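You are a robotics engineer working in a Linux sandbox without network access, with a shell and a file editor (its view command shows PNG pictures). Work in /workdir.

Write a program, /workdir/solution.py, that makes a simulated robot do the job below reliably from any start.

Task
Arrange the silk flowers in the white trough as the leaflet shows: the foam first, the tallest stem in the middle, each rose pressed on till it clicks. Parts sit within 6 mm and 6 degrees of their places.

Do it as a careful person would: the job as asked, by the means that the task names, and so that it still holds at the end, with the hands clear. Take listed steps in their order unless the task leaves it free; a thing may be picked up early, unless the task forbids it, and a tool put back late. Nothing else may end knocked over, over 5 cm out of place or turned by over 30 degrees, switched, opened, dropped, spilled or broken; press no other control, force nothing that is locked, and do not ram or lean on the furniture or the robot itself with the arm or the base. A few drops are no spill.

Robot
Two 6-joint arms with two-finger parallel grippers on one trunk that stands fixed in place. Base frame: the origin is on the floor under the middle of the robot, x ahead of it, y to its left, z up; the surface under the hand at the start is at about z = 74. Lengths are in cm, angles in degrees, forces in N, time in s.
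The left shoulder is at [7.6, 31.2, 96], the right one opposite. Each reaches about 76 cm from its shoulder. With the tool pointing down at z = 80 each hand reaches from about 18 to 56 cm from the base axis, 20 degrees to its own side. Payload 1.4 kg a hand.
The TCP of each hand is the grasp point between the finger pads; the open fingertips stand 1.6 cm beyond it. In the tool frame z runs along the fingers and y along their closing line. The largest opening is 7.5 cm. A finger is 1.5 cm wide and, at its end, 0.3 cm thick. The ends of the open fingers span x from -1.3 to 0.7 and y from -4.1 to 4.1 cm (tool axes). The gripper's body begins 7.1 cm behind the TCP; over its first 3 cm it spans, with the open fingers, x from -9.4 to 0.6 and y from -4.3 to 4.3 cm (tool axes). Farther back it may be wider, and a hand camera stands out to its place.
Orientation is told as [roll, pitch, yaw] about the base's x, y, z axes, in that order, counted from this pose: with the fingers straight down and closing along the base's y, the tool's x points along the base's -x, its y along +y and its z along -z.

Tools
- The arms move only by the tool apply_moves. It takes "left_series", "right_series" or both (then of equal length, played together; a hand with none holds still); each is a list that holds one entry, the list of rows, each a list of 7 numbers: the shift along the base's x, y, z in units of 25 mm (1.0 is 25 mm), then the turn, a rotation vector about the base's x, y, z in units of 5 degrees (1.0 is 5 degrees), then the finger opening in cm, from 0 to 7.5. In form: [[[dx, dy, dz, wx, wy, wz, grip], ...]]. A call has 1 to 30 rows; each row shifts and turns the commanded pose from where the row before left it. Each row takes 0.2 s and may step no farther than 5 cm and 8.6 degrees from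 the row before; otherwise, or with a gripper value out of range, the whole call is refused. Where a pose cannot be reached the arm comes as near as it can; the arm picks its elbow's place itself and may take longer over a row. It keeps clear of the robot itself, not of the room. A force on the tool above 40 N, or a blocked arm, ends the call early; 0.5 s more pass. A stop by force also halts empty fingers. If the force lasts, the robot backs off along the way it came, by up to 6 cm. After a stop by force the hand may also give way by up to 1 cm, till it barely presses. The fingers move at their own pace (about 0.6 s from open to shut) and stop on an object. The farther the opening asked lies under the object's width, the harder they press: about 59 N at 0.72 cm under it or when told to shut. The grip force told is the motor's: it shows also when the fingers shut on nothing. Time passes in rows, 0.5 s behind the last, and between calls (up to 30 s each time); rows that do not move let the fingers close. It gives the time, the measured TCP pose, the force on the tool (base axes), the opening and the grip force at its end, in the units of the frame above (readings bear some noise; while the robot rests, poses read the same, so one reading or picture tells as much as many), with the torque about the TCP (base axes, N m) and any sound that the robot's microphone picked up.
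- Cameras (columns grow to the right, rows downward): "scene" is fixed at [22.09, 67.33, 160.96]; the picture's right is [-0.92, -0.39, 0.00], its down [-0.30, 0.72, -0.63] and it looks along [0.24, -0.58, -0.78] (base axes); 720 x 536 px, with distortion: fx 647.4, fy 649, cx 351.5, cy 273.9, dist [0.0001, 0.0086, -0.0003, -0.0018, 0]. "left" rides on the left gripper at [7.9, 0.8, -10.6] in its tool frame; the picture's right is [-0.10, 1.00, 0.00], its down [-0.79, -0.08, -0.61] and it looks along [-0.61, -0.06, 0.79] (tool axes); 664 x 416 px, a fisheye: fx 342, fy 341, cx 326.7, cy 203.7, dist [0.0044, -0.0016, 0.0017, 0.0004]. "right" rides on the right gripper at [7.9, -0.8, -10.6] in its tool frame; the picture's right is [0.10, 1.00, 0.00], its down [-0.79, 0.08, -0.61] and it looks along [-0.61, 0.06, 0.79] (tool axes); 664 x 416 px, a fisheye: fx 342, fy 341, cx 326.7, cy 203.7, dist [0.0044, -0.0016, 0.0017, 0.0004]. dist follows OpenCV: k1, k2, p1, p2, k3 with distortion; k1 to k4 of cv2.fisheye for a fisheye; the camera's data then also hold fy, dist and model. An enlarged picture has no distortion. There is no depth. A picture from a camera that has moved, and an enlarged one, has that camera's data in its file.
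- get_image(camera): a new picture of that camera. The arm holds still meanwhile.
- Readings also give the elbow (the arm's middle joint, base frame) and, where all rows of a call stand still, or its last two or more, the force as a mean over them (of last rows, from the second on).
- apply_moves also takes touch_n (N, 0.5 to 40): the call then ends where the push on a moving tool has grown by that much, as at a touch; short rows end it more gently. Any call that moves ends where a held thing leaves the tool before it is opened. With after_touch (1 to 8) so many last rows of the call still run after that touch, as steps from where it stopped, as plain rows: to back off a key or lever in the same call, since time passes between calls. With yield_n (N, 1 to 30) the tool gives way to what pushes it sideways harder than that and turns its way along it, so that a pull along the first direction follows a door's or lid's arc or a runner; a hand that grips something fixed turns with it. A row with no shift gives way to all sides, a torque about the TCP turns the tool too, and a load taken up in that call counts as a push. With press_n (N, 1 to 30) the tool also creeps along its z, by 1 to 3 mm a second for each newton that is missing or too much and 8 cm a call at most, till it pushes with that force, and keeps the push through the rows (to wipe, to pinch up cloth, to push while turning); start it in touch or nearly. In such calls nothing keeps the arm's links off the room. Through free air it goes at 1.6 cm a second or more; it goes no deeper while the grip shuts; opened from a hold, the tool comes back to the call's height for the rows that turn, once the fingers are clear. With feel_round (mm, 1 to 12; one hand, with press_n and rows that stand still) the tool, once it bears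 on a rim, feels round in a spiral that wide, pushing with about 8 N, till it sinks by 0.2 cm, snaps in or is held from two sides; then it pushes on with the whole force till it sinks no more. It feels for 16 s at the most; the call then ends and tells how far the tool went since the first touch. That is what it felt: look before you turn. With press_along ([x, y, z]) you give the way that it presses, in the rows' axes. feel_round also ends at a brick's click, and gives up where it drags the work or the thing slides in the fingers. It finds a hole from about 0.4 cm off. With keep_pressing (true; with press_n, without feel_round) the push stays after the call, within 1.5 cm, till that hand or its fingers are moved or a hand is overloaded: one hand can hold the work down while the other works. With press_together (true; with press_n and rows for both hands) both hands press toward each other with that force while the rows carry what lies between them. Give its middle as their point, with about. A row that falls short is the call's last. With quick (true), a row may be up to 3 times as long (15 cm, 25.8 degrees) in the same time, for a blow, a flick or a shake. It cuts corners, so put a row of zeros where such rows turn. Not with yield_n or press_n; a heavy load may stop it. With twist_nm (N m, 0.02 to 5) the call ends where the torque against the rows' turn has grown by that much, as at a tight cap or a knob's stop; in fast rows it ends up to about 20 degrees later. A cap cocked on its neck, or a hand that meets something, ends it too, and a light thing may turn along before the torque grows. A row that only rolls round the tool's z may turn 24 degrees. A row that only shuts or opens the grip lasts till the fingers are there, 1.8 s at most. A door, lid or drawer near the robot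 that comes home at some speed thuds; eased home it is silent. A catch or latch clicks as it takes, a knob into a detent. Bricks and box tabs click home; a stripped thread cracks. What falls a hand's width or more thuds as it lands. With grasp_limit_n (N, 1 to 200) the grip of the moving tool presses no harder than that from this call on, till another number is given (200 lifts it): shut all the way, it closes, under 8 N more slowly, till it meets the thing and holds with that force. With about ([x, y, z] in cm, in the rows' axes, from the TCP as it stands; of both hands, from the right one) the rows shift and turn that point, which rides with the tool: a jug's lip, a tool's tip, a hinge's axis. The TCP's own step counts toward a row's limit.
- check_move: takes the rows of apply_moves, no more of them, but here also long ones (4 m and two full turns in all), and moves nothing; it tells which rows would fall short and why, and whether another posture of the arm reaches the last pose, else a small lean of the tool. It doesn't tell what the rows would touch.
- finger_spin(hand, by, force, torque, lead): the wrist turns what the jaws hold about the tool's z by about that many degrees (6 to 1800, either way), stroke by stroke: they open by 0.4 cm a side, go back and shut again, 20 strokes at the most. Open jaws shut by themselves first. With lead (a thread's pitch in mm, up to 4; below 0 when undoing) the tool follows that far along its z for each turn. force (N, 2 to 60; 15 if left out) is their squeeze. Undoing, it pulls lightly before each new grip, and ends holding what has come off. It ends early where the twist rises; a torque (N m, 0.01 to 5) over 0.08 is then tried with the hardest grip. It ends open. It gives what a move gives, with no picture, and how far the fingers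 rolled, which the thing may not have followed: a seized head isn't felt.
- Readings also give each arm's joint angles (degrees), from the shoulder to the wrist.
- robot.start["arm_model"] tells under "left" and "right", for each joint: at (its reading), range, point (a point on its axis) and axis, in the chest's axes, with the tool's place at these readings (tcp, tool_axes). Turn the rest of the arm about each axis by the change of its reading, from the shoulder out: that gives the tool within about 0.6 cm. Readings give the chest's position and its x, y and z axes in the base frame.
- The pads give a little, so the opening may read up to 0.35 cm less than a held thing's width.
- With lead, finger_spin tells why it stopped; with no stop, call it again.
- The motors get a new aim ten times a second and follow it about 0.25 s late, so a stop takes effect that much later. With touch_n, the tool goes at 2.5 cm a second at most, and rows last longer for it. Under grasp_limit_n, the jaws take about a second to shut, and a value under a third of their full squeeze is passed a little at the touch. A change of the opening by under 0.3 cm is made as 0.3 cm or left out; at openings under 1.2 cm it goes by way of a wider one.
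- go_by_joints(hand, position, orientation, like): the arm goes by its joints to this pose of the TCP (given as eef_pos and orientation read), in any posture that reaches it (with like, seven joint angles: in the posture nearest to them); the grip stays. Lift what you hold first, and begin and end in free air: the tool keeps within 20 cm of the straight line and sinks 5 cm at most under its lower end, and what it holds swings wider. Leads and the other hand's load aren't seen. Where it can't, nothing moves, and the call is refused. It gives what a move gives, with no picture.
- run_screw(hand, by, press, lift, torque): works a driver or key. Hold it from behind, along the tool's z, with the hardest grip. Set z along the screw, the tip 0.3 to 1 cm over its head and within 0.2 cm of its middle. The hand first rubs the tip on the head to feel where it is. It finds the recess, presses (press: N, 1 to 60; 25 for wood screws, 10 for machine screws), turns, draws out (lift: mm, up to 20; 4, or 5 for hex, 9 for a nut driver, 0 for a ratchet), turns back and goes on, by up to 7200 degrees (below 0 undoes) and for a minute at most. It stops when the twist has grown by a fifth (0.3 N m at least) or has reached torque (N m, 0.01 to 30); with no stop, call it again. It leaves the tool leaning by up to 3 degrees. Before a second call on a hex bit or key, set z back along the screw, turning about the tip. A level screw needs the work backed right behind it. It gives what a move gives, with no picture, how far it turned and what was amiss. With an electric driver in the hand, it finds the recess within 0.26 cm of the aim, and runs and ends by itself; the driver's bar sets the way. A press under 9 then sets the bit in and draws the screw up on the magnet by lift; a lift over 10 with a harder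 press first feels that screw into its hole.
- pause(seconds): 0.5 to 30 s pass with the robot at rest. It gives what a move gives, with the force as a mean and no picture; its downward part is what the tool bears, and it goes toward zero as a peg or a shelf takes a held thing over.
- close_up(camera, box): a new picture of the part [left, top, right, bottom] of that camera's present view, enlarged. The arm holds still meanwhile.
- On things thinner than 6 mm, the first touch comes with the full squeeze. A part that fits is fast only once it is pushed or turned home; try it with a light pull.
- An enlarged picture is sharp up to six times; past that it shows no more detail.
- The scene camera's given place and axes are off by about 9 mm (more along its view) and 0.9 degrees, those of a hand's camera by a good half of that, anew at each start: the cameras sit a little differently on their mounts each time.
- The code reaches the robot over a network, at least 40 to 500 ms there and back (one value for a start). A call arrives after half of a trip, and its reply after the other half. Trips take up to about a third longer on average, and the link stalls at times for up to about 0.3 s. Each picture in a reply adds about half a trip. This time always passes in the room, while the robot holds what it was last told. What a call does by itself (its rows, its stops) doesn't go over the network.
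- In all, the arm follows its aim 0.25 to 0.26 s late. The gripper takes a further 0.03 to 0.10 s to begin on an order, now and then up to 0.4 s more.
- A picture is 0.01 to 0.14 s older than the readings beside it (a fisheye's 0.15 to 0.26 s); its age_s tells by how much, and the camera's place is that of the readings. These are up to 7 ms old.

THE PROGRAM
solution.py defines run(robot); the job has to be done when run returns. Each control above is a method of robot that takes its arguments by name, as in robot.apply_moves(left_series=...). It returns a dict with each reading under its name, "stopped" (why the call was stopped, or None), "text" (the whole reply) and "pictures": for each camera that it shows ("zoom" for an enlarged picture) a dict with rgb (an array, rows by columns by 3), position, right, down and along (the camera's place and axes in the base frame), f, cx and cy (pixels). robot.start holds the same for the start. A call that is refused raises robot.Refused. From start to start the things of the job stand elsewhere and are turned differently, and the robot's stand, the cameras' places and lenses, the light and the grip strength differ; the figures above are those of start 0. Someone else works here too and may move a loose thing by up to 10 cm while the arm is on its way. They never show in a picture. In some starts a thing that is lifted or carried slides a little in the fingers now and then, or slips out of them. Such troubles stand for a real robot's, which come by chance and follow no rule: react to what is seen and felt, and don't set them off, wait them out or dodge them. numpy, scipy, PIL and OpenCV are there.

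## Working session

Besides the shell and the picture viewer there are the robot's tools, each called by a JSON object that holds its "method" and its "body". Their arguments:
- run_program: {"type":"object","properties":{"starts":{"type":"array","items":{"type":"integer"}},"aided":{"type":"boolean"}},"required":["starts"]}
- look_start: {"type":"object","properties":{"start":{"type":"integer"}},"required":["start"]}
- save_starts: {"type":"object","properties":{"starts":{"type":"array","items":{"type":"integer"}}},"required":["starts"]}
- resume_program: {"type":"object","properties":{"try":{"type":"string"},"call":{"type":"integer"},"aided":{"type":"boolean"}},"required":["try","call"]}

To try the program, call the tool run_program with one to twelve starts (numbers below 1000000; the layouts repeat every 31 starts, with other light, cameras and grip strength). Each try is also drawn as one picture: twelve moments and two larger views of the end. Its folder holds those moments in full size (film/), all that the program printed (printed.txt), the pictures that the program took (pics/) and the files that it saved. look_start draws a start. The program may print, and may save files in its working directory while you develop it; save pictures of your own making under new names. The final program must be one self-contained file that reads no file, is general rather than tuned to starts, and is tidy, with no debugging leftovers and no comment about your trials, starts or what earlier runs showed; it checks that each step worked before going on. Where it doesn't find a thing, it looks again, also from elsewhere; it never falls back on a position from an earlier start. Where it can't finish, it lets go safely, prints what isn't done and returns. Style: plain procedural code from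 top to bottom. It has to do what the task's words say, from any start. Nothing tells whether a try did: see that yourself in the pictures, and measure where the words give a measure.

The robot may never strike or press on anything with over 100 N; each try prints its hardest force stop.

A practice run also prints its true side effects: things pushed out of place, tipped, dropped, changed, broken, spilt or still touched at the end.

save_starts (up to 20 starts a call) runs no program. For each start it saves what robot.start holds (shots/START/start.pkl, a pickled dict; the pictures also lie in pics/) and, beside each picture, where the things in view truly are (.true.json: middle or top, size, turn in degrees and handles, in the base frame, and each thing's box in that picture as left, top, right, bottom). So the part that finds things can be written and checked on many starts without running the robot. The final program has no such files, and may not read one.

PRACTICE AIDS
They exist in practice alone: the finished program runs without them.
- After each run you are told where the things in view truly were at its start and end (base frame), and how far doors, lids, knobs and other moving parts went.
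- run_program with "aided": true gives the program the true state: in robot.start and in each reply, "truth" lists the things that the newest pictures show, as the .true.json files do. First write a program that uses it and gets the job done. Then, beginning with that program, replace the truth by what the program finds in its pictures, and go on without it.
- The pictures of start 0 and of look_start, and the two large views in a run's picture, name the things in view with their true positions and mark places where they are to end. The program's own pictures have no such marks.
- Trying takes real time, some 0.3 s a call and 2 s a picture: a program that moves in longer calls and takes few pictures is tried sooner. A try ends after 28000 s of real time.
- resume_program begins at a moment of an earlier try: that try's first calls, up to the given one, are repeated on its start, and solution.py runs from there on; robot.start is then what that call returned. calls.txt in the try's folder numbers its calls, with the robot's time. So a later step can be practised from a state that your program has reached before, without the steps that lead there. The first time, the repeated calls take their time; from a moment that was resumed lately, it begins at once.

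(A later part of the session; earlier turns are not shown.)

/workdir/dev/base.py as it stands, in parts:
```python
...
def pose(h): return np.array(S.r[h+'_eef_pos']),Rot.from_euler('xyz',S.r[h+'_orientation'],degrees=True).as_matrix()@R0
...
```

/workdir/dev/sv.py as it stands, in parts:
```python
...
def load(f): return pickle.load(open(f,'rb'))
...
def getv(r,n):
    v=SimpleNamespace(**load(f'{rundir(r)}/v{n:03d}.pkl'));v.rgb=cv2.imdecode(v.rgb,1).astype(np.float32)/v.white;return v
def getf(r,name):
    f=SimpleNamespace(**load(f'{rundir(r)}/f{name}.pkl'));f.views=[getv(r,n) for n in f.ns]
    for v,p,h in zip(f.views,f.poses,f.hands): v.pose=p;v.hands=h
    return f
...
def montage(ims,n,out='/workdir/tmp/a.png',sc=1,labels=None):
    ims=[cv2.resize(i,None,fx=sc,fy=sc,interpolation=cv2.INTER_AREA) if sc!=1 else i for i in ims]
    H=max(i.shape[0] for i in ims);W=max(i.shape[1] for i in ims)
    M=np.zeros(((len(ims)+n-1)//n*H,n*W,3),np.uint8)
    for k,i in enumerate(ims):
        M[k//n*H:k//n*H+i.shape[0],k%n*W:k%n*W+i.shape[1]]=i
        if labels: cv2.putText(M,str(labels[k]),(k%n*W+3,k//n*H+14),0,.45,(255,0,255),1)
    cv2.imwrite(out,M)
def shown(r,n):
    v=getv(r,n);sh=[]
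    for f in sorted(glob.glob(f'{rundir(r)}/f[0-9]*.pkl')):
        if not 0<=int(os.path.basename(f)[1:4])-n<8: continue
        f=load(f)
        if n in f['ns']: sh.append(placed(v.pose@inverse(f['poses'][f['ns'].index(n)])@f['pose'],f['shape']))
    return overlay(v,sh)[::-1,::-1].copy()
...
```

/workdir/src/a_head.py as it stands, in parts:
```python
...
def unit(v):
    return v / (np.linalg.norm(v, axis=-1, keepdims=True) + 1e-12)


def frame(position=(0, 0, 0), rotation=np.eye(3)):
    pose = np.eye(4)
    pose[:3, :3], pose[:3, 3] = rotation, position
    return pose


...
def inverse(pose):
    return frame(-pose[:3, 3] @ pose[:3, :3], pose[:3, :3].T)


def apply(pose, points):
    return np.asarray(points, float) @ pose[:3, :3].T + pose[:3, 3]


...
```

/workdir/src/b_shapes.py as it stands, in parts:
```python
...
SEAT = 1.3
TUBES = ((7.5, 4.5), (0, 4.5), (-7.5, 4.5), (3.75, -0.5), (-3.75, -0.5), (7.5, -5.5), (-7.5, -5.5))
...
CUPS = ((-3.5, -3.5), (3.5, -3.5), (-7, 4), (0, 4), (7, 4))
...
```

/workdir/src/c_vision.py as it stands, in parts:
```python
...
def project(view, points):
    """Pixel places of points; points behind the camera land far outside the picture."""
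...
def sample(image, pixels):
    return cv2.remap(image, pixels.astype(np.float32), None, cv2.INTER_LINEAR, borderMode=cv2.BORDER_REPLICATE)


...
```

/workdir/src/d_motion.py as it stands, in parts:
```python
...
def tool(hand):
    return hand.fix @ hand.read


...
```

```bash
cd /workdir; cat src/c_vision.py
```

```text
# ---------------------------------------------------------------- pictures

def project(view, points):
    """Pixel places of points; points behind the camera land far outside the picture."""
    x, y, z = np.moveaxis((points - view.pose[:3, 3]) @ view.pose[:3, :3], -1, 0)
    k = view.dist
    if view.model == "fisheye":
        r = np.hypot(x, y) + 1e-9
        t = np.arctan2(r, z)
        t2 = t * t
        scale = t * (1 + t2 * (k[0] + t2 * (k[1] + t2 * (k[2] + t2 * k[3])))) / r
    else:
        scale = 1 / np.maximum(z, 1e-3)
        if k is not None:
            r2 = np.minimum((x * x + y * y) * scale * scale, 1.0)
            scale = scale * (1 + r2 * (k[0] + r2 * k[1]))
    return np.stack([view.cx + view.f * x * scale, view.cy + view.fy * y * scale], -1)


def in_picture(view, pixels, margin=1):
    height, width = view.rgb.shape[:2]
    return np.all((pixels >= margin) & (pixels <= (width - 1 - margin, height - 1 - margin)), -1)


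def sample(image, pixels):
    return cv2.remap(image, pixels.astype(np.float32), None, cv2.INTER_LINEAR, borderMode=cv2.BORDER_REPLICATE)


def likeness(rgb, colour):
    """How well white-balanced pixels match a named colour, from 0 to 1."""
    def above(value, limit, softness):
        return np.clip(0.5 + (value - limit) / (2 * softness), 0, 1)

    logs = np.log(rgb + 4)
    red, yellow, light = logs[..., 0] - logs[..., 1], logs[..., 1] - logs[..., 2], logs[..., 1]
    green = above(-red, 0.13, 0.08)
    if colour == "green":
        return green * above(yellow, 0.05, 0.1)
    if colour == "foam":
        return green * above(yellow, 0.05, 0.1) * above(-yellow, -0.62, 0.1)
    if colour == "stem":
        return green * above(yellow, 0.56, 0.12)
    if colour == "white":
        return above(-np.abs(red), -0.13, 0.06) * above(-np.abs(yellow - 0.03), -0.22, 0.07) * above(light, 4.2, 0.25)
    if colour == "wood":
        return above(red, 0.04, 0.06) * above(yellow - red, 0.12, 0.07) * above(yellow, 0.28, 0.06)
    if colour == "gold":
        return above(red, 0.0, 0.06) * above(yellow, 0.2, 0.1)
    if colour == "blue":
        return above(-yellow, 0.25, 0.12)
    if colour == "pink":
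        return above(red - yellow, 0.5, 0.2)
    return above(-light, -4.1, 0.6)


def blocked(shape, eye, points, slack=0.15):
    """Which points lie behind a piece of the shape, seen from eye."""
    rays = points - eye
    reach = 1 - slack / np.linalg.norm(rays, axis=1)
    hidden = np.zeros(len(points), bool)
    for p in shape:
        gap, rate = -(p.planes[:, :3] @ eye + p.planes[:, 3]), rays @ p.planes[:, :3].T
        t = gap / np.where(np.abs(rate) < 1e-12, 1e-12, rate)
        enter = np.where(rate < 0, t, 0).max(1)
        hidden |= enter < np.minimum(np.where(rate >= 0, t, np.inf).min(1), reach)
    return hidden


def outline(shape, eye, pitch):
    """Points about pitch radians apart on the coloured pieces' outlines as seen from eye, each with
    its outward direction, its piece's index and its share of a full step."""
    rows = []
    for index, p in enumerate(shape):
        if p.colour is None:
            continue
        front = p.planes[:, :3] @ eye + p.planes[:, 3] > 0
        edges = p.edges[front[p.edges[:, 2]] != front[p.edges[:, 3]]]
        a, b = p.points[edges[:, 0]], p.points[edges[:, 1]]
        normal = np.cross(unit(a - eye), unit(b - eye))
        steps = np.linalg.norm(normal, axis=1) / pitch
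        outward = unit(normal) * np.sign(normal @ (eye - p.points.mean(0)))[:, None]
        counts = np.ceil(steps).astype(int)
        edge = np.repeat(np.arange(len(edges)), counts)
        along = (np.arange(len(edge)) - (np.cumsum(counts) - counts)[edge] + 0.5) / counts[edge]
        rows.append(np.c_[a[edge] + (b - a)[edge] * along[:, None], outward[edge],
                          np.full(len(edge), index), steps[edge] / counts[edge]])
    rows = np.vstack(rows)
    return rows[:, :3], rows[:, 3:6], rows[:, 6].astype(int), rows[:, 7]


def find_edges(view, shape, span):
    """Looks up to span pixels to both sides of a placed shape's outline for the edge of its colour."""
    eye = view.pose[:3, 3]
    points, outward, index, share = outline(shape, eye, 7 / view.f)
    pixel = np.linalg.norm(points - eye, axis=1) / view.f
    colours = np.array([shape[i].colour for i in index])
    keep = in_picture(view, project(view, points), 4)
    beside = points + outward * pixel[:, None] * 2
    keep[keep] = ~blocked(shape + view.hands, eye, beside[keep])
    for colour in set(colours):
        mine = keep & (colours == colour)
        alike = [p for p in shape if p.colour == colour]
        keep[mine] = ~blocked(alike, eye, beside[mine], -100)
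    points, outward, index, share, pixel, colours = (a[keep] for a in (points, outward, index, share, pixel, colours))
    shift, clear = np.zeros(len(points)), np.zeros(len(points))
    if len(points):
        width = int(np.clip(span // 3, 3, 6))
        offsets = np.arange(-span - width, span + width + 1.0)
        across = points[:, None] + outward[:, None] * (pixel[:, None] * offsets)[..., None]
        along = np.cross(outward, unit(points - eye))[:, None] * pixel[:, None, None]
        rgb = np.mean([sample(view.rgb, project(view, across + k * along)) for k in (-1.5, 0, 1.5)], 0)
        match = np.zeros(rgb.shape[:2])
        for colour in set(colours):
            match[colours == colour] = likeness(rgb[colours == colour], colour)
        sums = np.cumsum(match, 1) / width
        step = 2 * sums[:, width:-width] - sums[:, :-2 * width] - sums[:, 2 * width:]
        best = np.argmax(step * (1 - 0.4 * (offsets[width:-width] / span) ** 2), 1)
        row = np.arange(len(points))
        clear = np.clip((step[row, best] - 0.25) / 0.3, 0, 1)
        near = np.clip(best[:, None] + width + np.arange(-2, 4), 0, len(offsets) - 1)
        ramp = rgb[row[:, None], near]
        change = np.maximum(np.einsum("nkc,nc->nk", np.diff(ramp, axis=1), ramp[:, -1] - ramp[:, 0]), 0) ** 2 + 1e-9
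        shift = offsets[best + width] + 0.5 + change @ np.arange(-2, 3) / change.sum(1)
    return SimpleNamespace(points=points, outward=outward, index=index, share=share, pixel=pixel,
                           shift=shift, clear=clear)


def fit(views, shape, pose, slack, spans=(24, 16, 10, 6, 4, 4), pivot=(0, 0, 0)):
    """Moves a shape until its outline lies on the edges in the views. slack tells how far the pose
    may be off along (cm) and about (degrees) its own axes. Gives the pose and the share of the
    outline that was found in the worst view."""
    stiffness = np.diag(1 / np.r_[slack[:3], np.radians(slack[3:])] ** 2)
    total = np.zeros(6)
    for span in spans:
        found = [find_edges(view, placed(pose, shape), span) for view in views]
        centre, axes = apply(pose, pivot), pose[:3, :3]
        rows = np.vstack([np.c_[e.outward @ axes, np.cross(e.points - centre, e.outward) @ axes] / e.pixel[:, None]
                          for e in found])
        shift = np.concatenate([e.shift for e in found])
        trust = np.concatenate([e.share * e.clear for e in found])
        move = np.zeros(6)
        for scale in span * np.array([1, 0.6, 0.4, 0.3, 0.2, 0.2]):
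            weight = trust / (1 + ((shift - rows @ move) / scale) ** 2) ** 2 / (2 * scale) ** 2
            move = np.linalg.solve(rows.T * weight @ rows + stiffness, rows.T * weight @ shift - stiffness @ total)
        total += move
        pose = frame(axes @ move[:3]) @ turn_about(centre, axes @ np.degrees(move[3:])) @ pose
    return pose, min((e.share * e.clear) @ (np.abs(e.shift) < 2) / max(e.share.sum(), 10) for e in found)


def best_fit(views, shape, pose, slack, enough=0.85, pivot=(0, 0, 0)):
    """Like fit, but tries again from poses nearby while too little of the outline is found."""
    best = fit(views, shape, pose, slack, pivot=pivot)
    for k in range(12):
        if best[1] >= enough:
            break
        nudge = RANDOM.normal(size=6) * slack * 0.4
        start = (best[0] if k % 2 else pose) @ frame(nudge[:3]) @ turn_about(np.array(pivot, float), nudge[3:])
        best = max(best, fit(views, shape, start, slack, pivot=pivot), key=lambda result: result[1])
    return best


def probes(shape, eye):
    """Points of a shape that should show a colour (weight above 0) or should not (below 0)."""
    distance = np.linalg.norm(eye)
    rim, outward, index, share = outline(shape, eye, 1.5 / distance)
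    middles = np.array([p.points.mean(0) for p in shape])[index]
    colours = np.array([shape[i].colour for i in index])
    chosen = RANDOM.random(len(rim)) < share + 0.1
    rim, outward, index, middles, colours = (a[chosen] for a in (rim, outward, index, middles, colours))
    inner = rim - outward * np.minimum(np.sum((rim - middles) * outward, 1), RANDOM.uniform(0.4, 2, len(rim)))[:, None]
    outer = rim + outward * RANDOM.uniform(0.5, 2, (len(rim), 1))
    groups = []
    for colour in sorted(set(colours)):
        mine = colours == colour
        others = [p for p in shape if p.colour != colour]
        inside = inner[mine][~blocked(others, eye, rim[mine] - 0.3 * outward[mine], 0.5)]
        outside = outer[mine][~blocked([p for p in shape if p.colour == colour], eye, outer[mine], -100)]
        groups.append((colour, np.r_[inside, outside], np.r_[np.ones(len(inside)), -np.ones(len(outside))]))
    return groups


def search(view, shape, guess, reach, swing, lean=3.0):
    """The pose at which an upright shape best matches the colours in the view, within reach (cm) and
    swing (degrees) of the guess; lean is how far (degrees) the camera may be askew."""
    eye = view.pose[:3, 3]
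    distance = np.linalg.norm(guess[:3, 3] - eye)
    maps = {p.colour: likeness(view.rgb, p.colour) for p in shape if p.colour}

    def score(poses, groups, blur):
        total = 0
        for colour, points, weights in groups:
            if len(points):
                pixels = project(view, points @ poses[:, :3, :3].transpose(0, 2, 1) + poses[:, None, :3, 3])
                total = total + (sample(blur[colour], pixels) * in_picture(view, pixels)) @ weights
        return total / sum((weights > 0).sum() for _, _, weights in groups)

    def blurred(cm):
        return {colour: cv2.GaussianBlur(m, (0, 0), cm * view.f / distance) for colour, m in maps.items()}

    coarse, fine = blurred(0.7), blurred(0.25)
    grid = np.arange(-reach, reach + 0.1, 1.5)
    shifts = np.array([frame((x, y, 0)) for x in grid for y in grid])
    starts = []
    for yaw in np.arange(-swing, swing + 0.1, 7.5):
        pose = guess @ frame(rotation=turn((0, 0, yaw)))
        values = score(shifts @ pose, probes(shape, apply(inverse(pose), eye)), coarse)
        starts.append((values.max(), shifts[values.argmax()] @ pose))
    results = []
    for _, pose in sorted(starts, key=lambda s: -s[0])[:3]:
        groups = probes(shape, apply(inverse(pose), eye))
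        mean, spread = np.zeros(6), np.diag([0.8, 0.8, 0.4 * lean, lean, lean, 4.0]) ** 2
        for k in range(10):
            tries = RANDOM.multivariate_normal(mean, spread, 300)
            poses = np.tile(pose, (len(tries), 1, 1))
            poses[:, :3, :3] = turn(tries[:, 3:]) @ pose[:3, :3]
            poses[:, :3, 3] += tries[:, :3] * (1, 1, 0) + tries[:, 2:3] * unit(eye - pose[:3, 3])
            values = score(poses, groups, coarse if k < 3 else fine) - 0.004 * np.sum(tries[:, 3:5] ** 2, 1) / lean ** 2
            elite = tries[np.argsort(-values)[:30]]
            mean, spread = elite.mean(0), 0.8 * np.cov(elite.T) + 0.3 * spread
        results.append((values.max(), poses[values.argmax()]))
    value, pose = max(results, key=lambda r: r[0])
    return pose, value
```

```bash
cd /workdir; cat src/d_motion.py src/e_look.py; cat dev/hooks.py dev/sv.py dev/x1.py dev/build.py
```

```text
# ---------------------------------------------------------------- the arms

class Trouble(Exception):
    """A step did not work."""


def read_pose(reading, name):
    rotation = Rotation.from_euler("xyz", reading[name + "_orientation"], degrees=True).as_matrix()
    return frame(reading[name + "_eef_pos"], rotation @ np.diag([-1.0, 1.0, -1.0]))


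def camera_pose(picture):
    axes = np.array([picture["right"], picture["down"], picture["along"]]).T
    return frame(picture["position"], Rotation.from_matrix(axes).as_matrix())


def make_hand(robot, name):
    """A hand's state. fix takes its read pose to its true one; mount is its camera in the tool frame."""
    picture = robot.start["pictures"][name]
    read = read_pose(robot.start, name)
    grey = np.median(picture["rgb"][-20:-4, 230:430].reshape(-1, 3), 0)
    mount = inverse(read) @ camera_pose(picture)
    return SimpleNamespace(robot=robot, name=name, side=1 if name == "left" else -1, reply=robot.start, read=read,
                           base=np.array(robot.start["arm_model"][name]["point"][0]) * (1, 1, 0),
                           grip=7.5, width=robot.start[name + "_width"], fix=np.eye(4), told_mount=mount, mount=mount,
                           white=np.float32(grey / grey[1]), lens=picture, other=None)


def tool(hand):
    return hand.fix @ hand.read


def outward(hand, point):
    """The azimuth from the arm's base to a point."""
    return heading(point - hand.base)


def reach_margin(hand, pose):
    """About how many degrees the nearest joint keeps from its end of travel at a tool pose."""
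    wrist = apply(pose, (-4.4, 0, -16.6))
    plane = turn((0, 0, outward(hand, wrist)))
    axes, (radial, _, height) = plane.T @ pose[:3, :3], (wrist - hand.base) @ plane
    yaw, pitch = np.arcsin(np.clip(axes[1, 2], -1, 1)), np.arctan2(-axes[2, 2], axes[0, 2])
    roll = np.arctan2(-axes[1, 0], axes[1, 1])
    ahead, above = radial - 2 - 7.4 * np.cos(pitch), height - 96 + 7.4 * np.sin(pitch)
    span, upper, fore = np.hypot(ahead, above), 26.4, 25.2
    if span >= upper + fore:
        return 10 * (upper + fore - span) - 25
    bend = np.degrees(np.arccos((span ** 2 - upper ** 2 - fore ** 2) / (2 * upper * fore)))
    shoulder = np.degrees(np.arctan2(ahead, above) - np.arccos((span ** 2 + upper ** 2 - fore ** 2) / (2 * span * upper)))
    elbow = bend + 13.8
    wrist_pitch = np.degrees(pitch) + 90 - shoulder - elbow
    return min(bend - 25, 172 - elbow, shoulder + 85, 86 - abs(wrist_pitch), 80 - np.degrees(abs(yaw)),
               115 - np.degrees(abs(roll)))


def note(hand, reply):
    for h in (hand, hand.other):
        h.reply, h.read, h.width = reply, read_pose(reply, h.name), reply[h.name + "_width"]


def play(hand, rows, **options):
    """Plays rows of shift (cm) and turn (degrees). Tells why the arm stopped early, if it did."""
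    rows = [[*map(float, np.r_[row[:3]] / 2.5), *map(float, np.r_[row[3:]] / 5), float(hand.grip)] for row in rows]
    for k in range(0, len(rows), 30):
        note(hand, hand.robot.apply_moves(**{hand.name + "_series": [rows[k:k + 30]]}, **options))
        if hand.reply["stopped"]:
            return hand.reply["stopped"]
    return None


def rows_between(hand, start, end, pace):
    """Rows that take the tool from one true pose to another, pace cm at a time."""
    shift = end[:3, 3] - start[:3, 3]
    spin = turn_of(inverse(hand.fix) @ end @ inverse(start) @ hand.fix)
    count = int(max(np.linalg.norm(shift) / pace, np.linalg.norm(spin) / min(2.5 * pace, 8)) + 1)
    return [np.r_[shift, spin] / count] * count


def move(hand, *poses, pace=3.0):
    """Moves through free air by way of the poses."""
    rows, start = [], tool(hand)
    for pose in poses:
        rows += rows_between(hand, start, pose, pace)
        start = pose
    stopped = play(hand, rows + [np.zeros(6)])
    if stopped:
        raise Trouble(f"the {hand.name} hand was stopped on its way ({stopped})")


def settle(hand, pose, within=0.08, pivot=(0, 0, 0)):
    """Works off what the soft joints fall short of a pose, as measured at a point of the tool frame."""
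    for _ in range(6):
        now = tool(hand)
        if np.linalg.norm(apply(pose, pivot) - apply(now, pivot)) < within and np.linalg.norm(turn_of(pose @ inverse(now))) < 0.8:
            break
        move(hand, pose, pace=1.0)


def set_grip(hand, opening, **options):
    hand.grip = opening
    play(hand, [np.zeros(6)] * 2, **options)


def raised(pose, cm):
    return frame(UP * cm) @ pose


# ---------------------------------------------------------------- looking

def view_of(picture, pose, white):
    return SimpleNamespace(rgb=picture["rgb"].astype(np.float32) / white, pose=pose, f=picture["f"],
                           fy=picture.get("fy", picture["f"]), cx=picture["cx"], cy=picture["cy"],
                           dist=picture.get("dist"), model=picture.get("model"), hands=[])


def snap(hand, points=None, margin=18):
    """A picture from a hand's camera: the whole view, or enlarged round the points."""
    if points is None:
        picture = hand.robot.get_image(camera=hand.name)["pictures"][hand.name]
    else:
        lens = view_of(hand.lens, tool(hand) @ hand.mount, hand.white)
        size = np.array(lens.rgb.shape[1::-1])
        pixels = np.clip(project(lens, np.asarray(points)), 0, size)
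        half = np.clip((pixels.max(0) - pixels.min(0)) / 2 + margin, 45, 200)
        middle = np.clip((pixels.max(0) + pixels.min(0)) / 2, half, size - half)
        corners = [int(c) for c in (*(middle - half), *(middle + half))]
        picture = hand.robot.close_up(camera=hand.name, box=corners)["pictures"]["zoom"]
    hand.read = camera_pose(picture) @ inverse(hand.told_mount)
    view = view_of(picture, tool(hand) @ hand.mount, hand.white)
    view.hands = placed(tool(hand), gripper_shape(hand.width))
    return view


def calibrate(hand):
    """Finds how the camera sits on the hand, from the open fingertips against the far background."""
    tips = fingertips_shape(hand.width)
    best = (0, None)
    for azimuth, tilt in ((15, 62), (35, 70), (0, 75)):
        move(hand, tool_pose(hand.base + (30, 0, 104), hand.side * azimuth, tilt))
        view = snap(hand, apply(tool(hand), np.vstack([p.points for p in tips if p.colour])), 25)
        view.hands = []
        pose, quality = best_fit([view], tips, tool(hand), (0.6, 0.6, 0.6, 0.1, 0.1, 0.6), 0.9)
        best = max(best, (quality, inverse(pose) @ view.pose), key=lambda b: b[0])
        if quality > 0.8:
            break
    if best[0] < 0.5:
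        raise Trouble(f"the {hand.name} camera does not show the fingertips")
    hand.mount = best[1]


def level(hand, view, pose, height):
    """A thing seen at pose truly stands upright at height: corrects the hand and its view by that."""
    correction = turn_about(tool(hand)[:3, 3], turn_between(pose[:3, 2], UP))
    correction = raised(correction, height - apply(correction, pose[:3, 3])[2])
    correct(hand, view, correction)
    return correction @ pose


def correct(hand, view, correction):
    hand.fix = correction @ hand.fix
    view.pose, view.hands = correction @ view.pose, placed(correction, view.hands)


def view_pose(hand, point, azimuth, elevation, distance, lift=16):
    """The tool pose from which the camera sees a point, lift degrees clear of the fingertips."""
    pose = tool_pose((0, 0, 0), azimuth, 52.4 + lift - elevation)
    sight = towards(azimuth) * np.cos(np.radians(elevation)) - UP * np.sin(np.radians(elevation))
    return frame(point - sight * distance - apply(pose, hand.told_mount[:3, 3])) @ pose


def corners(shape, pose):
    return apply(pose, np.vstack([p.points for p in shape]))


import pickle as _pk, os as _os, time as _time
np.set_printoptions(precision=2,suppress=True,linewidth=200)
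_N=[0]
_snap=snap
def snap(hand,*a,**k):
    v=_snap(hand,*a,**k);_N[0]+=1;v.n=_N[0];v.tool=tool(hand);v.read=hand.read;v.hand=hand.name;v.white=hand.white;v.joints=hand.reply[hand.name+'_joint angles'];v.width=hand.width
    d=dict(vars(v));d['rgb']=cv2.imencode('.webp',np.clip(v.rgb*hand.white+.5,0,255).astype(np.uint8),[cv2.IMWRITE_WEBP_QUALITY,101])[1]
    _pk.dump(d,open(f'v{v.n:03d}.pkl','wb'));return v
_best_fit=best_fit
def best_fit(views,shape,pose,slack,*a,**k):
    t=_time.time();r=_best_fit(views,shape,pose,slack,*a,**k)
    ns=[v.n for v in views if hasattr(v,'n')];d=inverse(pose)@r[0]
    _pk.dump(dict(ns=ns,poses=[v.pose for v in views],hands=[v.hands for v in views],shape=shape,guess=pose,slack=slack,pose=r[0],q=r[1],a=a,k=k),open(f'f{_N[0]:03d}_{len([f for f in _os.listdir(".") if f.startswith("f%03d_"%_N[0])])}.pkl','wb'))
    print('   fit',ns,len(shape),shape[0].colour,'q %.2f'%r[1],r[0][:3,3],'moved',d[:3,3],turn_of(d).round(1),'%.1fs'%(_time.time()-t))
    return r
def show(h,tag=''):
    r=h.reply;n=h.name;print(tag,r['time_s'],tool(h)[:3,3],r[n+'_orientation'],'F',r.get(n+'_mean force',r[n+'_force']),'w',r[n+'_width'],r[n+'_gripper_force'],'lean',turn_of(h.fix).round(1),r['stopped'] or '',[l for l in r['text'].split('\n') if 'sound' in l.lower() or 'click' in l.lower()] or '')
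import sys,pickle,glob,time,os
for _f in sorted(glob.glob('/workdir/src/[a-z]_*.py')): exec(compile(open(_f).read(),_f,'exec'))
np.set_printoptions(precision=2,suppress=True,linewidth=200)
def load(f): return pickle.load(open(f,'rb'))
def rundir(r): return sorted(glob.glob(f'/workdir/runs/{r}*'))[-1]
def getv(r,n):
    v=SimpleNamespace(**load(f'{rundir(r)}/v{n:03d}.pkl'));v.rgb=cv2.imdecode(v.rgb,1).astype(np.float32)/v.white;return v
def getf(r,name):
    f=SimpleNamespace(**load(f'{rundir(r)}/f{name}.pkl'));f.views=[getv(r,n) for n in f.ns]
    for v,p,h in zip(f.views,f.poses,f.hands): v.pose=p;v.hands=h
    return f
def overlay(v,shapes,sc=1):
    im=cv2.resize(np.clip(v.rgb[:,:,::-1]*1.15,0,255).astype(np.uint8),None,fx=sc,fy=sc,interpolation=cv2.INTER_CUBIC)
    for sh in shapes:
        e=find_edges(v,sh,4)
        for u,s,c in zip(project(v,e.points),e.shift,e.clear):
            cv2.circle(im,tuple(int(round(x*16)) for x in (u+.5)*sc-.5),20,(0,255,255) if c>.5 and abs(s)<2 else (0,0,255),-1,cv2.LINE_AA,4)
    return im
def montage(ims,n,out='/workdir/tmp/a.png',sc=1,labels=None):
    ims=[cv2.resize(i,None,fx=sc,fy=sc,interpolation=cv2.INTER_AREA) if sc!=1 else i for i in ims]
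    H=max(i.shape[0] for i in ims);W=max(i.shape[1] for i in ims)
    M=np.zeros(((len(ims)+n-1)//n*H,n*W,3),np.uint8)
    for k,i in enumerate(ims):
        M[k//n*H:k//n*H+i.shape[0],k%n*W:k%n*W+i.shape[1]]=i
        if labels: cv2.putText(M,str(labels[k]),(k%n*W+3,k//n*H+14),0,.45,(255,0,255),1)
    cv2.imwrite(out,M)
def shown(r,n):
    v=getv(r,n);sh=[]
    for f in sorted(glob.glob(f'{rundir(r)}/f[0-9]*.pkl')):
        if not 0<=int(os.path.basename(f)[1:4])-n<8: continue
        f=load(f)
        if n in f['ns']: sh.append(placed(v.pose@inverse(f['poses'][f['ns'].index(n)])@f['pose'],f['shape']))
    return overlay(v,sh)[::-1,::-1].copy()
if __name__=='__main__':
    ns=[int(a) for a in sys.argv[4:]]
    montage([shown(sys.argv[1],n) for n in ns],int(sys.argv[2]),sc=float(sys.argv[3]),labels=ns)
def see(h,shape,g):
    v=snap(h);p,val=search(v,shape,g,7,15);p,q=best_fit([v],shape,p,(2,2,2,5,5,5),.6);p=level(h,v,p,TABLE)
    v=snap(h,corners(shape,p));p,q=best_fit([v],shape,p,(1,1,1,3,3,3),.6);return level(h,v,p,TABLE)
def run(robot):
    L,R=make_hand(robot,'left'),make_hand(robot,'right');L.other=R;R.other=L
    T={t['name']:on_table(*t['centre'][:2],t['yaw']) for t in robot.start['truth']}
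    for h in (L,R): calibrate(h)
    g=T['stem stand'];move(L,view_pose(L,g[:3,3]+UP*3,outward(L,g[:3,3]),42,33));st=see(L,STEM_STAND,g);show(L)
    foot=st@frame((*TUBES[0],SEAT));sh=stem_shape(17.9);k=apply(foot,(0,0,16.4));az=outward(L,k)
    G=tool_pose(k,az,40);pre=frame(-towards(az)*4+UP*2)@G
    set_grip(L,4);move(L,raised(pre,4),pre)
    v=snap(L,apply(foot,[(0,0,18),(0,0,10)]));foot,q=best_fit([v],sh,foot,(.7,.7,.5,2,2,.01),pivot=(0,0,16.4))
    G=tool_pose(apply(foot,(0,0,16.4)),az,40);move(L,G,pace=1.5);settle(L,G);show(L)
    v=snap(L,apply(foot,[(0,0,18),(0,0,12)]));foot,q=best_fit([v],sh,foot,(.7,.7,.5,2,2,.01),pivot=(0,0,16.4));print(apply(inverse(tool(L))@foot,(0,0,16.4)))
    set_grip(L,0);show(L,'shut');snap(L)
    move(L,raised(G,5),pace=1);show(L,'up')
    G=tool_pose((44,16,106),-20,40);move(L,raised(tool(L),8),G);show(L)
    foot=tool(L)@inverse(tool_pose((0,0,16.4),0,40))
    move(R,view_pose(R,foot[:3,3],55,5,26,5));snap(R);snap(R,[foot[:3,3]],60)
    move(R,tool_pose((36,-30,102),0,30))
    g=T['flower head stand'];move(R,view_pose(R,g[:3,3]+UP*1,outward(R,g[:3,3]),42,30));rs=see(R,ROSE_STAND,g);show(R)
    foot=rs@frame((*CUPS[0],SEAT));k=apply(foot,(0,0,2.6));az=outward(R,k)
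    G=tool_pose(k,az,35);pre=frame(-towards(az)*3+UP*4)@G
    set_grip(R,5.5);move(R,raised(pre,4),pre)
    v=snap(R,corners(ROSE_STAND,rs));rs,q=best_fit([v],ROSE_STAND,rs,(1,1,1,3,3,3),.6);rs=level(R,v,rs,TABLE)
    foot=rs@frame((*CUPS[0],SEAT));G=tool_pose(apply(foot,(0,0,2.6)),az,35);move(R,G,pace=1.5);settle(R,G);show(R)
    snap(R,apply(foot,[(0,0,0),(0,0,4)]),30)
    for lim in (5,15,30,200):
        set_grip(R,0,grasp_limit_n=lim);show(R,lim)
    snap(R,apply(foot,[(0,0,0),(0,0,4)]),30)
    move(R,raised(G,5),pace=1);show(R,'up');snap(R,[tool(R)[:3,3]],70)
    G=tool_pose((42,-10,104),50,85);move(R,raised(tool(R),15),G);show(R)
    foot=tool(R)@inverse(tool_pose((0,0,2.6),0,35))
    move(L,view_pose(L,foot[:3,3],-100,0,26,-10));show(L);snap(L);snap(L,[foot[:3,3]],50)
import glob,sys
src=''.join(open(f).read() for f in sorted(glob.glob('/workdir/src/[a-z]_*.py')))
if len(sys.argv)>1:
    src+='\n\n'+open('/workdir/dev/hooks.py').read()
    if sys.argv[1]!='-': src+='\n\n'+open(sys.argv[1]).read()
open('/workdir/solution.py','w').write(src.rstrip()+'\n')
```

```bash
cd /workdir; ls runs/010_start10; cat runs/010_start10/printed.txt | cut -c1-220; python3 dev/sv.py 010 4 0.5 5 6 7 9 13 14 15 17
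```

```text
calls.txt
f001_0.pkl
f002_0.pkl
f003_0.pkl
f004_0.pkl
f005_0.pkl
f006_0.pkl
f010_0.pkl
f011_0.pkl
f012_0.pkl
film
film.png
pics
printed.txt
solution.py
v001.pkl
v002.pkl
v003.pkl
v004.pkl
v005.pkl
v006.pkl
v007.pkl
v008.pkl
v009.pkl
v010.pkl
v011.pkl
v012.pkl
v013.pkl
v014.pkl
v015.pkl
v016.pkl
v017.pkl
   fit [1] 4 dark q 0.97 [ 35.56  30.12 103.68] moved [ 0.54  0.21 -0.35] [ 0.   0.  -0.2] 0.0s
   fit [2] 4 dark q 1.00 [ 35.92 -30.17 103.9 ] moved [ 0.03 -0.14 -0.03] [-0.   0.   0.3] 0.0s
   fit [3] 8 wood q 0.52 [50.62 36.49 73.17] moved [-0.18 -0.07  0.76] [-2.  -2.7 -1.9] 0.3s
   fit [4] 8 wood q 0.57 [51.21 36.92 73.99] moved [-0.04 -0.02 -0.01] [-0.6  0.7  0.2] 0.5s
 8.2 [38.51 33.96 93.44] [-0.1, -26.9, 9.0] F [-1.0, 0.0, -0.3] w 7.51 0.1 lean [ 0.4 -2.3  0. ]  
   fit [5] 2 stem q 0.89 [59.05 28.58 74.77] moved [ 0.05  3.69 -0.53] [ 3.8  0.4 -0. ] 0.1s
 22.8 [57.97 28.56 91.26] [-0.8, -37.8, -0.8] F [-1.4, -0.2, -0.7] w 4.0 0.0 lean [ 0.4 -2.3  0. ]  
   fit [6] 2 stem q 0.67 [59.09 28.82 75.54] moved [-0.25  0.07  0.77] [ 2.4 -0.1  0. ] 0.1s
[ 0.09  0.27 -0.84]
shut 24.9 [58.02 28.59 91.34] [-0.6, -38.0, -0.8] F [-1.47, 0.25, 0.04] w 0.96 58.4 lean [ 0.4 -2.3  0. ]  
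up 27.2 [57.96 28.55 95.64] [-0.6, -37.3, -1.0] F [-0.4, -0.9, 0.1] w 0.96 57.9 lean [ 0.4 -2.3  0. ]  
 30.1 [ 43.63  15.71 105.69] [-1.2, -38.1, -19.5] F [2.0, -1.6, 0.0] w 0.96 57.8 lean [ 0.4 -2.3  0. ]  
   fit [10] 6 wood q 0.56 [ 50.76 -28.08  74.77] moved [-0.33 -0.83  1.22] [ 0.1 -3.8  0.9] 0.2s
   fit [11] 6 wood q 0.64 [ 50.29 -27.27  74.05] moved [-0.05 -0.01  0.05] [0.2 0.1 0.1] 0.0s
 39.8 [ 39.52 -27.96  88.94] [0.1, -26.8, 2.5] F [-0.4, 0.1, 0.9] w 7.51 0.0 lean [ 3.   2.1 -0. ]  
   fit [12] 6 wood q 0.59 [ 50.12 -27.04  74.18] moved [-0.16 -0.2   0.18] [ 0.3  0.4 -0.6] 0.3s
 49.9 [ 48.53 -22.36  77.87] [-4.0, -37.2, 12.2] F [0.3, -0.3, 0.5] w 5.51 0.1 lean [ 2.8  2.5 -0. ]  
5 52.6 [ 48.45 -22.45  77.86] [-4.0, -36.8, 12.2] F [-0.44, 0.36, -0.38] w 3.7 5.8 lean [ 2.8  2.5 -0. ]  
15 53.7 [ 48.45 -22.44  77.86] [-4.0, -36.8, 12.2] F [-0.29, 0.44, 0.28] w 3.66 14.8 lean [ 2.8  2.5 -0. ]  
30 54.8 [ 48.45 -22.46  77.85] [-3.9, -36.7, 12.2] F [-1.42, 0.26, 0.03] w 3.66 29.0 lean [ 2.8  2.5 -0. ]  
200 55.9 [ 48.45 -22.45  77.87] [-3.9, -36.7, 12.2] F [-0.08, 0.56, -0.07] w 3.66 57.9 lean [ 2.8  2.5 -0. ]  
up 58.5 [ 48.67 -22.61  82.61] [-3.9, -36.5, 12.2] F [-0.5, -0.2, -1.1] w 3.66 57.5 lean [ 2.8  2.5 -0. ]  
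 62.8 [ 43.09 -10.91 105.28] [-35.9, -83.7, 85.5] F [1.0, -0.2, 1.0] w 3.66 58.1 lean [ 2.8  2.5 -0. ]  
 65.9 [ 46.11   4.09 101.98] [-2.4, -43.2, -97.7] F [2.6, -1.7, 2.1] w 0.96 57.7 lean [ 0.4 -2.3  0. ]  
```

View /workdir/tmp/a.png

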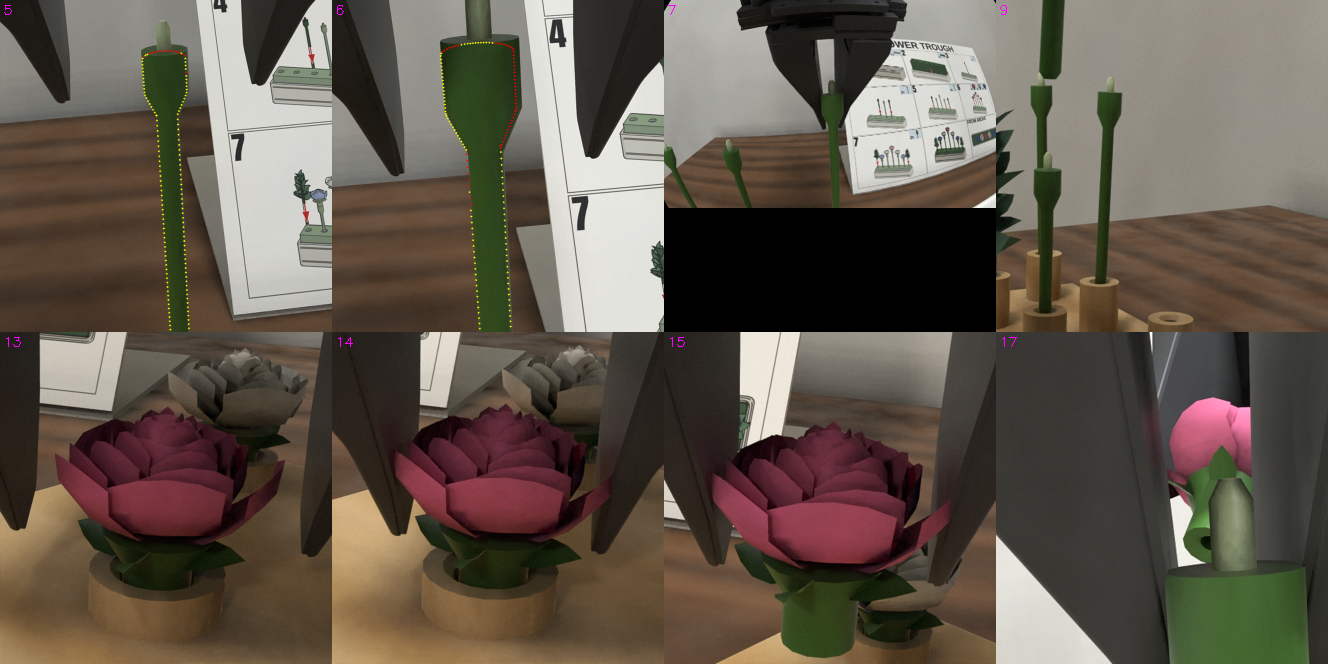

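```bash
cd /workdir; ls shots/10 shots/10/pics; python3 -c "
import json,glob
for t in json.load(open(glob.glob('shots/10/pics/*scene.true.json')[0])): print(t)
" | cut -c1-260; cat > tmp/t1.py <<'E'
import sys;sys.path.insert(0,'/workdir/dev')
from sv import *
for n in ('005_0','006_0'):
    f=getf('010',n);v=f.views[0]
    k=apply(f.pose,(0,0,16.4));g=apply(getf('010','005_0').guess,(0,0,16.4));e=v.pose[:3,3]
    print(k,g,e,np.linalg.norm(k-e),np.linalg.norm(g-e),np.linalg.norm(g-e)/np.linalg.norm(k-e))
E
python3 tmp/t1.py
```

```text
shots/10:
pics
start.pkl

shots/10/pics:
000_left.json
000_left.png
000_left.true.json
000_right.json
000_right.png
000_right.true.json
000_scene.json
000_scene.png
000_scene.true.json
time_s
things
[57.95 28.54 91.14] [55.37 28.88 91.7 ] [38.9  29.98 97.43] 20.118279429051093 17.48055594229729 0.8688892111248395
[57.31 28.86 91.85] [55.37 28.88 91.7 ] [45.68 29.5  94.31] 11.907218798483314 10.05747902410781 0.8446539191325589
```

```bash
cd /workdir; python3 -c "
import json,glob
for t in json.load(open('shots/10/pics/000_scene.true.json'))['things']: print(t)
" | cut -c1-260; python3 - <<'E'
import sys;sys.path.insert(0,'/workdir/dev')
from sv import *
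ims=[shown('010',n) for n in (3,4,11,12)]
montage(ims,2,sc=0.8)
E
```

```text
{'name': 'white trough', 'centre': [49.7, 4.1, 76.9], 'size': [30.8, 7.0, 5.8], 'yaw': -90.0, 'tilt': 0, 'foot_top_z': [74.0, 79.7], 'box': [335, 239, 467, 373]}
{'name': 'foam block', 'centre': [36.7, 4.1, 77.3], 'size': [29.2, 5.4, 6.6], 'yaw': -90.0, 'tilt': 0, 'foot_top_z': [74.0, 80.6], 'box': [291, 281, 396, 410]}
{'name': 'short stem', 'centre': [51.0, 40.5, 80.7], 'size': [1.4, 1.4, 10.7], 'yaw': -94.0, 'tilt': 0, 'foot_top_z': [75.3, 86.0], 'box': [277, 162, 284, 185]}
{'name': 'medium stem', 'centre': [56.0, 43.9, 82.5], 'size': [1.4, 1.4, 14.3], 'yaw': -94.0, 'tilt': 2, 'foot_top_z': [75.3, 89.6], 'box': [282, 128, 293, 160]}
{'name': 'tall stem', 'centre': [55.4, 28.8, 84.3], 'size': [1.4, 1.4, 17.9], 'yaw': -94.0, 'tilt': 2, 'foot_top_z': [75.3, 93.2], 'box': [332, 165, 339, 207]}
{'name': 'medium stem', 'centre': [55.9, 36.3, 82.5], 'size': [1.4, 1.4, 14.3], 'yaw': -94.0, 'tilt': 2, 'foot_top_z': [75.3, 89.6], 'box': [308, 150, 315, 183]}
{'name': 'short stem', 'centre': [50.5, 33.0, 80.7], 'size': [1.4, 1.4, 10.7], 'yaw': -94.0, 'tilt': 0, 'foot_top_z': [75.3, 86.0], 'box': [299, 187, 306, 209]}
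{'name': 'leaf sprig', 'centre': [46.4, 44.7, 81.8], 'size': [3.2, 3.0, 12.8], 'yaw': -94.0, 'tilt': 2, 'foot_top_z': [75.3, 88.2], 'box': [239, 152, 259, 186]}
{'name': 'leaf sprig', 'centre': [45.4, 29.7, 81.8], 'size': [3.2, 3.0, 12.8], 'yaw': -94.0, 'tilt': 2, 'foot_top_z': [75.3, 88.2], 'box': [283, 202, 304, 235]}
{'name': 'blue silk rose', 'centre': [45.4, -29.3, 77.4], 'size': [3.9, 3.9, 4.1], 'yaw': -118.0, 'tilt': 0, 'foot_top_z': [75.3, 79.4], 'box': [501, 431, 522, 453]}
{'name': 'white silk rose', 'centre': [50.4, -35.9, 77.4], 'size': [3.9, 3.9, 4.1], 'yaw': -118.0, 'tilt': 0, 'foot_top_z': [75.3, 79.4], 'box': [545, 437, 568, 460]}
{'name': 'pink silk rose', 'centre': [48.6, -23.1, 77.4], 'size': [3.9, 3.9, 4.1], 'yaw': -118.0, 'tilt': 0, 'foot_top_z': [75.3, 79.4], 'box': [487, 395, 509, 416]}
{'name': 'white silk rose', 'centre': [56.9, -23.6, 77.4], 'size': [3.9, 3.9, 4.1], 'yaw': -118.0, 'tilt': 0, 'foot_top_z': [75.3, 79.4], 'box': [518, 365, 540, 387]}
{'name': 'blue silk rose', 'centre': [53.6, -29.7, 77.4], 'size': [3.9, 3.9, 4.1], 'yaw': -118.0, 'tilt': 0, 'foot_top_z': [75.3, 79.4], 'box': [532, 403, 553, 423]}
{'name': 'flower head stand', 'centre': [50.1, -27.9, 75.1], 'size': [20.0, 14.0, 2.2], 'yaw': -118.0, 'tilt': 0, 'foot_top_z': [74.0, 76.1], 'box': [467, 363, 573, 485]}
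{'name': 'stem stand', 'centre': [51.2, 36.7, 76.1], 'size': [20.0, 15.6, 4.2], 'yaw': -94.0, 'tilt': 0, 'foot_top_z': [74.0, 78.1], 'box': [240, 151, 354, 255]}
```

View /workdir/tmp/a.png

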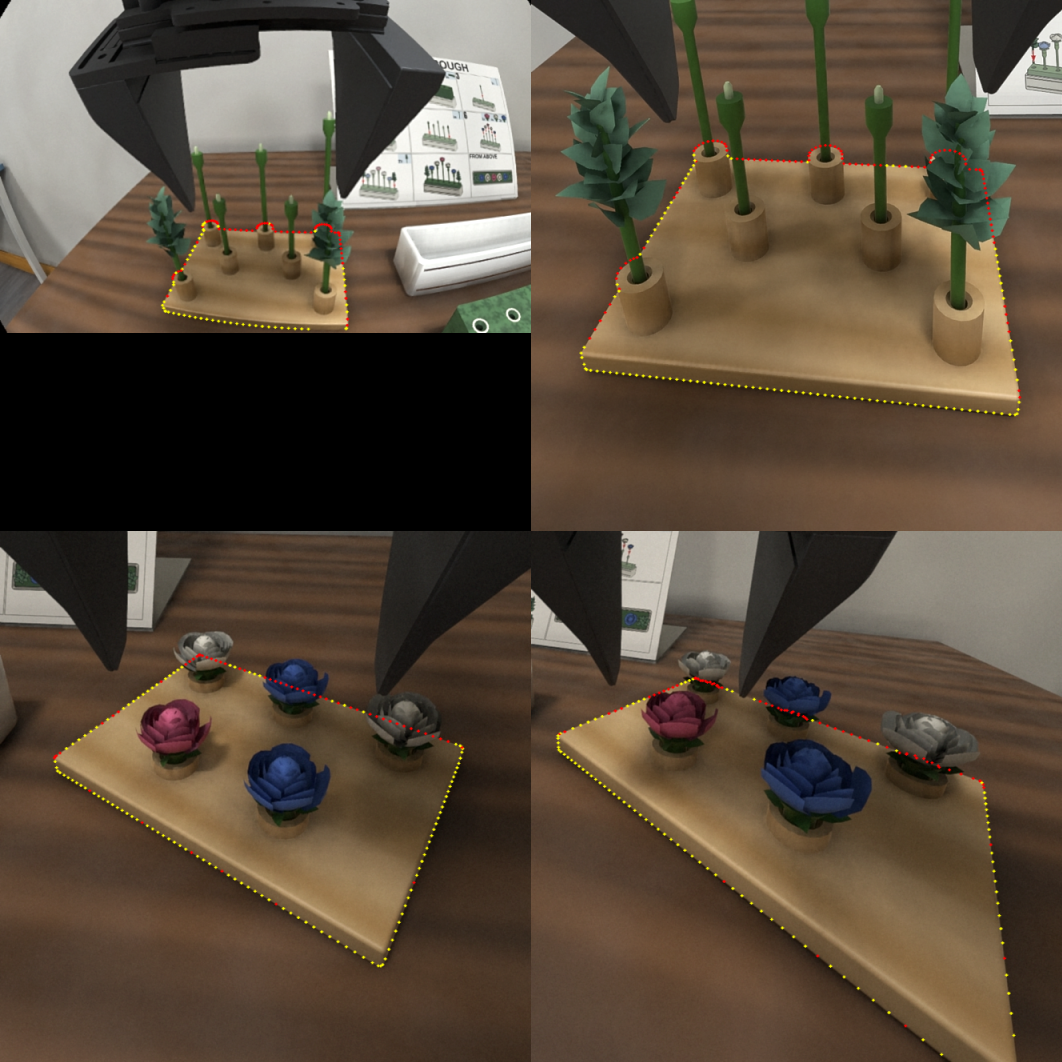

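```bash
cd /workdir; cat > tmp/t2.py <<'E'
import sys;sys.path.insert(0,'/workdir/dev')
from sv import *
def rect(v,foot,z0,z1,w,res=100):
    e=v.pose[:3,3];ax=foot[:3,2];side=unit(np.cross(foot[:3,3]-e,ax))
    u=np.arange(-w,w,1/res);z=np.arange(z1,z0,-1/res)
    P=foot[:3,3]+z[:,None,None]*ax+u[None,:,None]*side
    im=np.clip(sample(v.rgb,project(v,P))[:,:,::-1]*1.3,0,255).astype(np.uint8).copy()
    for zz in np.arange(np.ceil(z0*2)/2,z1,.5):
        y=int((z1-zz)*res);cv2.line(im,(0,y),(12,y),(0,255,255),1);cv2.putText(im,'%.1f'%zz,(14,y+4),0,.35,(0,255,255))
    for uu in np.arange(-np.floor(w*2)/2,w,.5):
        x=int((uu+w)*res);cv2.line(im,(x,0),(x,12),(0,255,255),1)
    return im
if __name__=='__main__':
    f=getf('010','004_0');v=f.views[0]
    ims=[]
    for t in (3,4):
        foot=f.pose@frame((*TUBES[t],SEAT));ims.append(rect(v,foot,5,11.5,1.2))
    foot=f.pose@frame((*TUBES[6],SEAT));ims.append(rect(v,foot,0.5,13.5,2.2,50))
    for nm in ('005_0','006_0'):
        f=getf('010',nm);v=f.views[0];e=v.pose[:3,3];p=f.pose.copy();k=apply(p,(0,0,16.4));s={'005_0':.869,'006_0':.845}[nm]
        p[:3,3]+=(k-e)*(s-1);ims.append(rect(v,p,12.5,19,1.2))
    montage(ims,5)
E
python3 tmp/t2.py
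```

```text
(no output)
```

View /workdir/tmp/a.png

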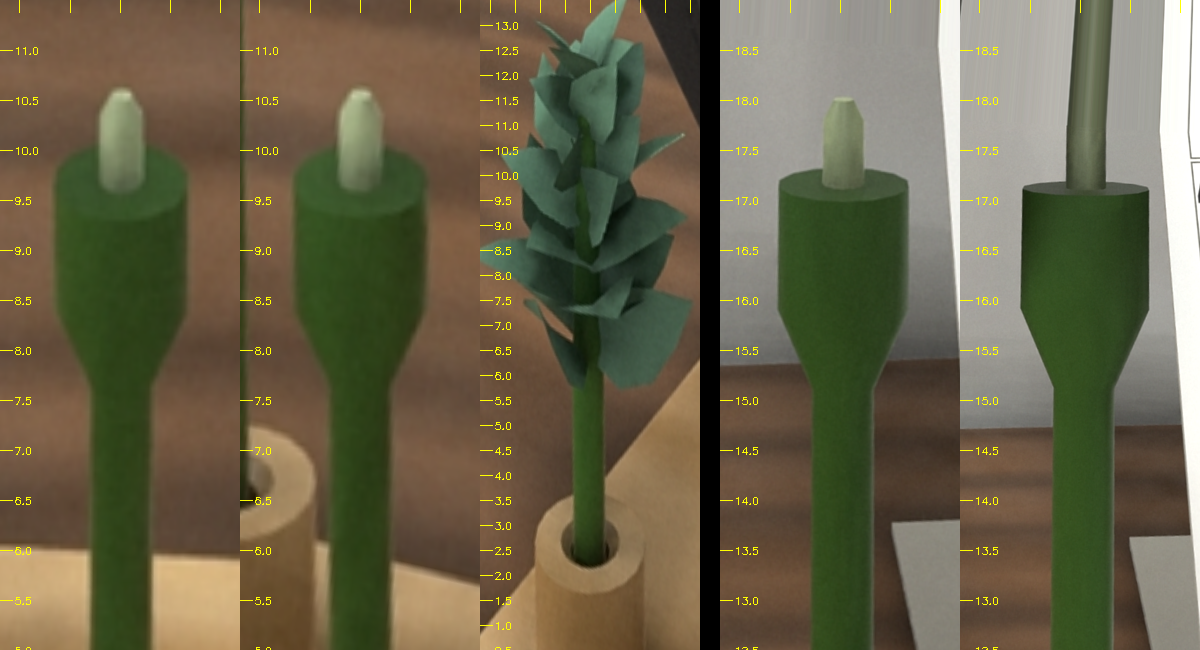

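```bash
cd /workdir; cat > tmp/t3.py <<'E'
import sys;sys.path.insert(0,'/workdir/dev');sys.path.insert(0,'/workdir/tmp')
from t2 import *
f=getf('010','012_0');foot=f.pose@frame((*CUPS[0],SEAT))
v14=getv('010',14);v15=getv('010',15)
ih=inverse(v14.tool)@foot;print(ih[:3,3],inverse(ih)[:3,3])
montage([rect(v14,foot,-.7,4.8,2.5),rect(v15,v15.tool@ih,-.7,4.8,2.5)],2)
E
python3 tmp/t3.py
```

```text
[1.24 0.09 1.94] [ 0.11 -0.01  2.3 ]
```

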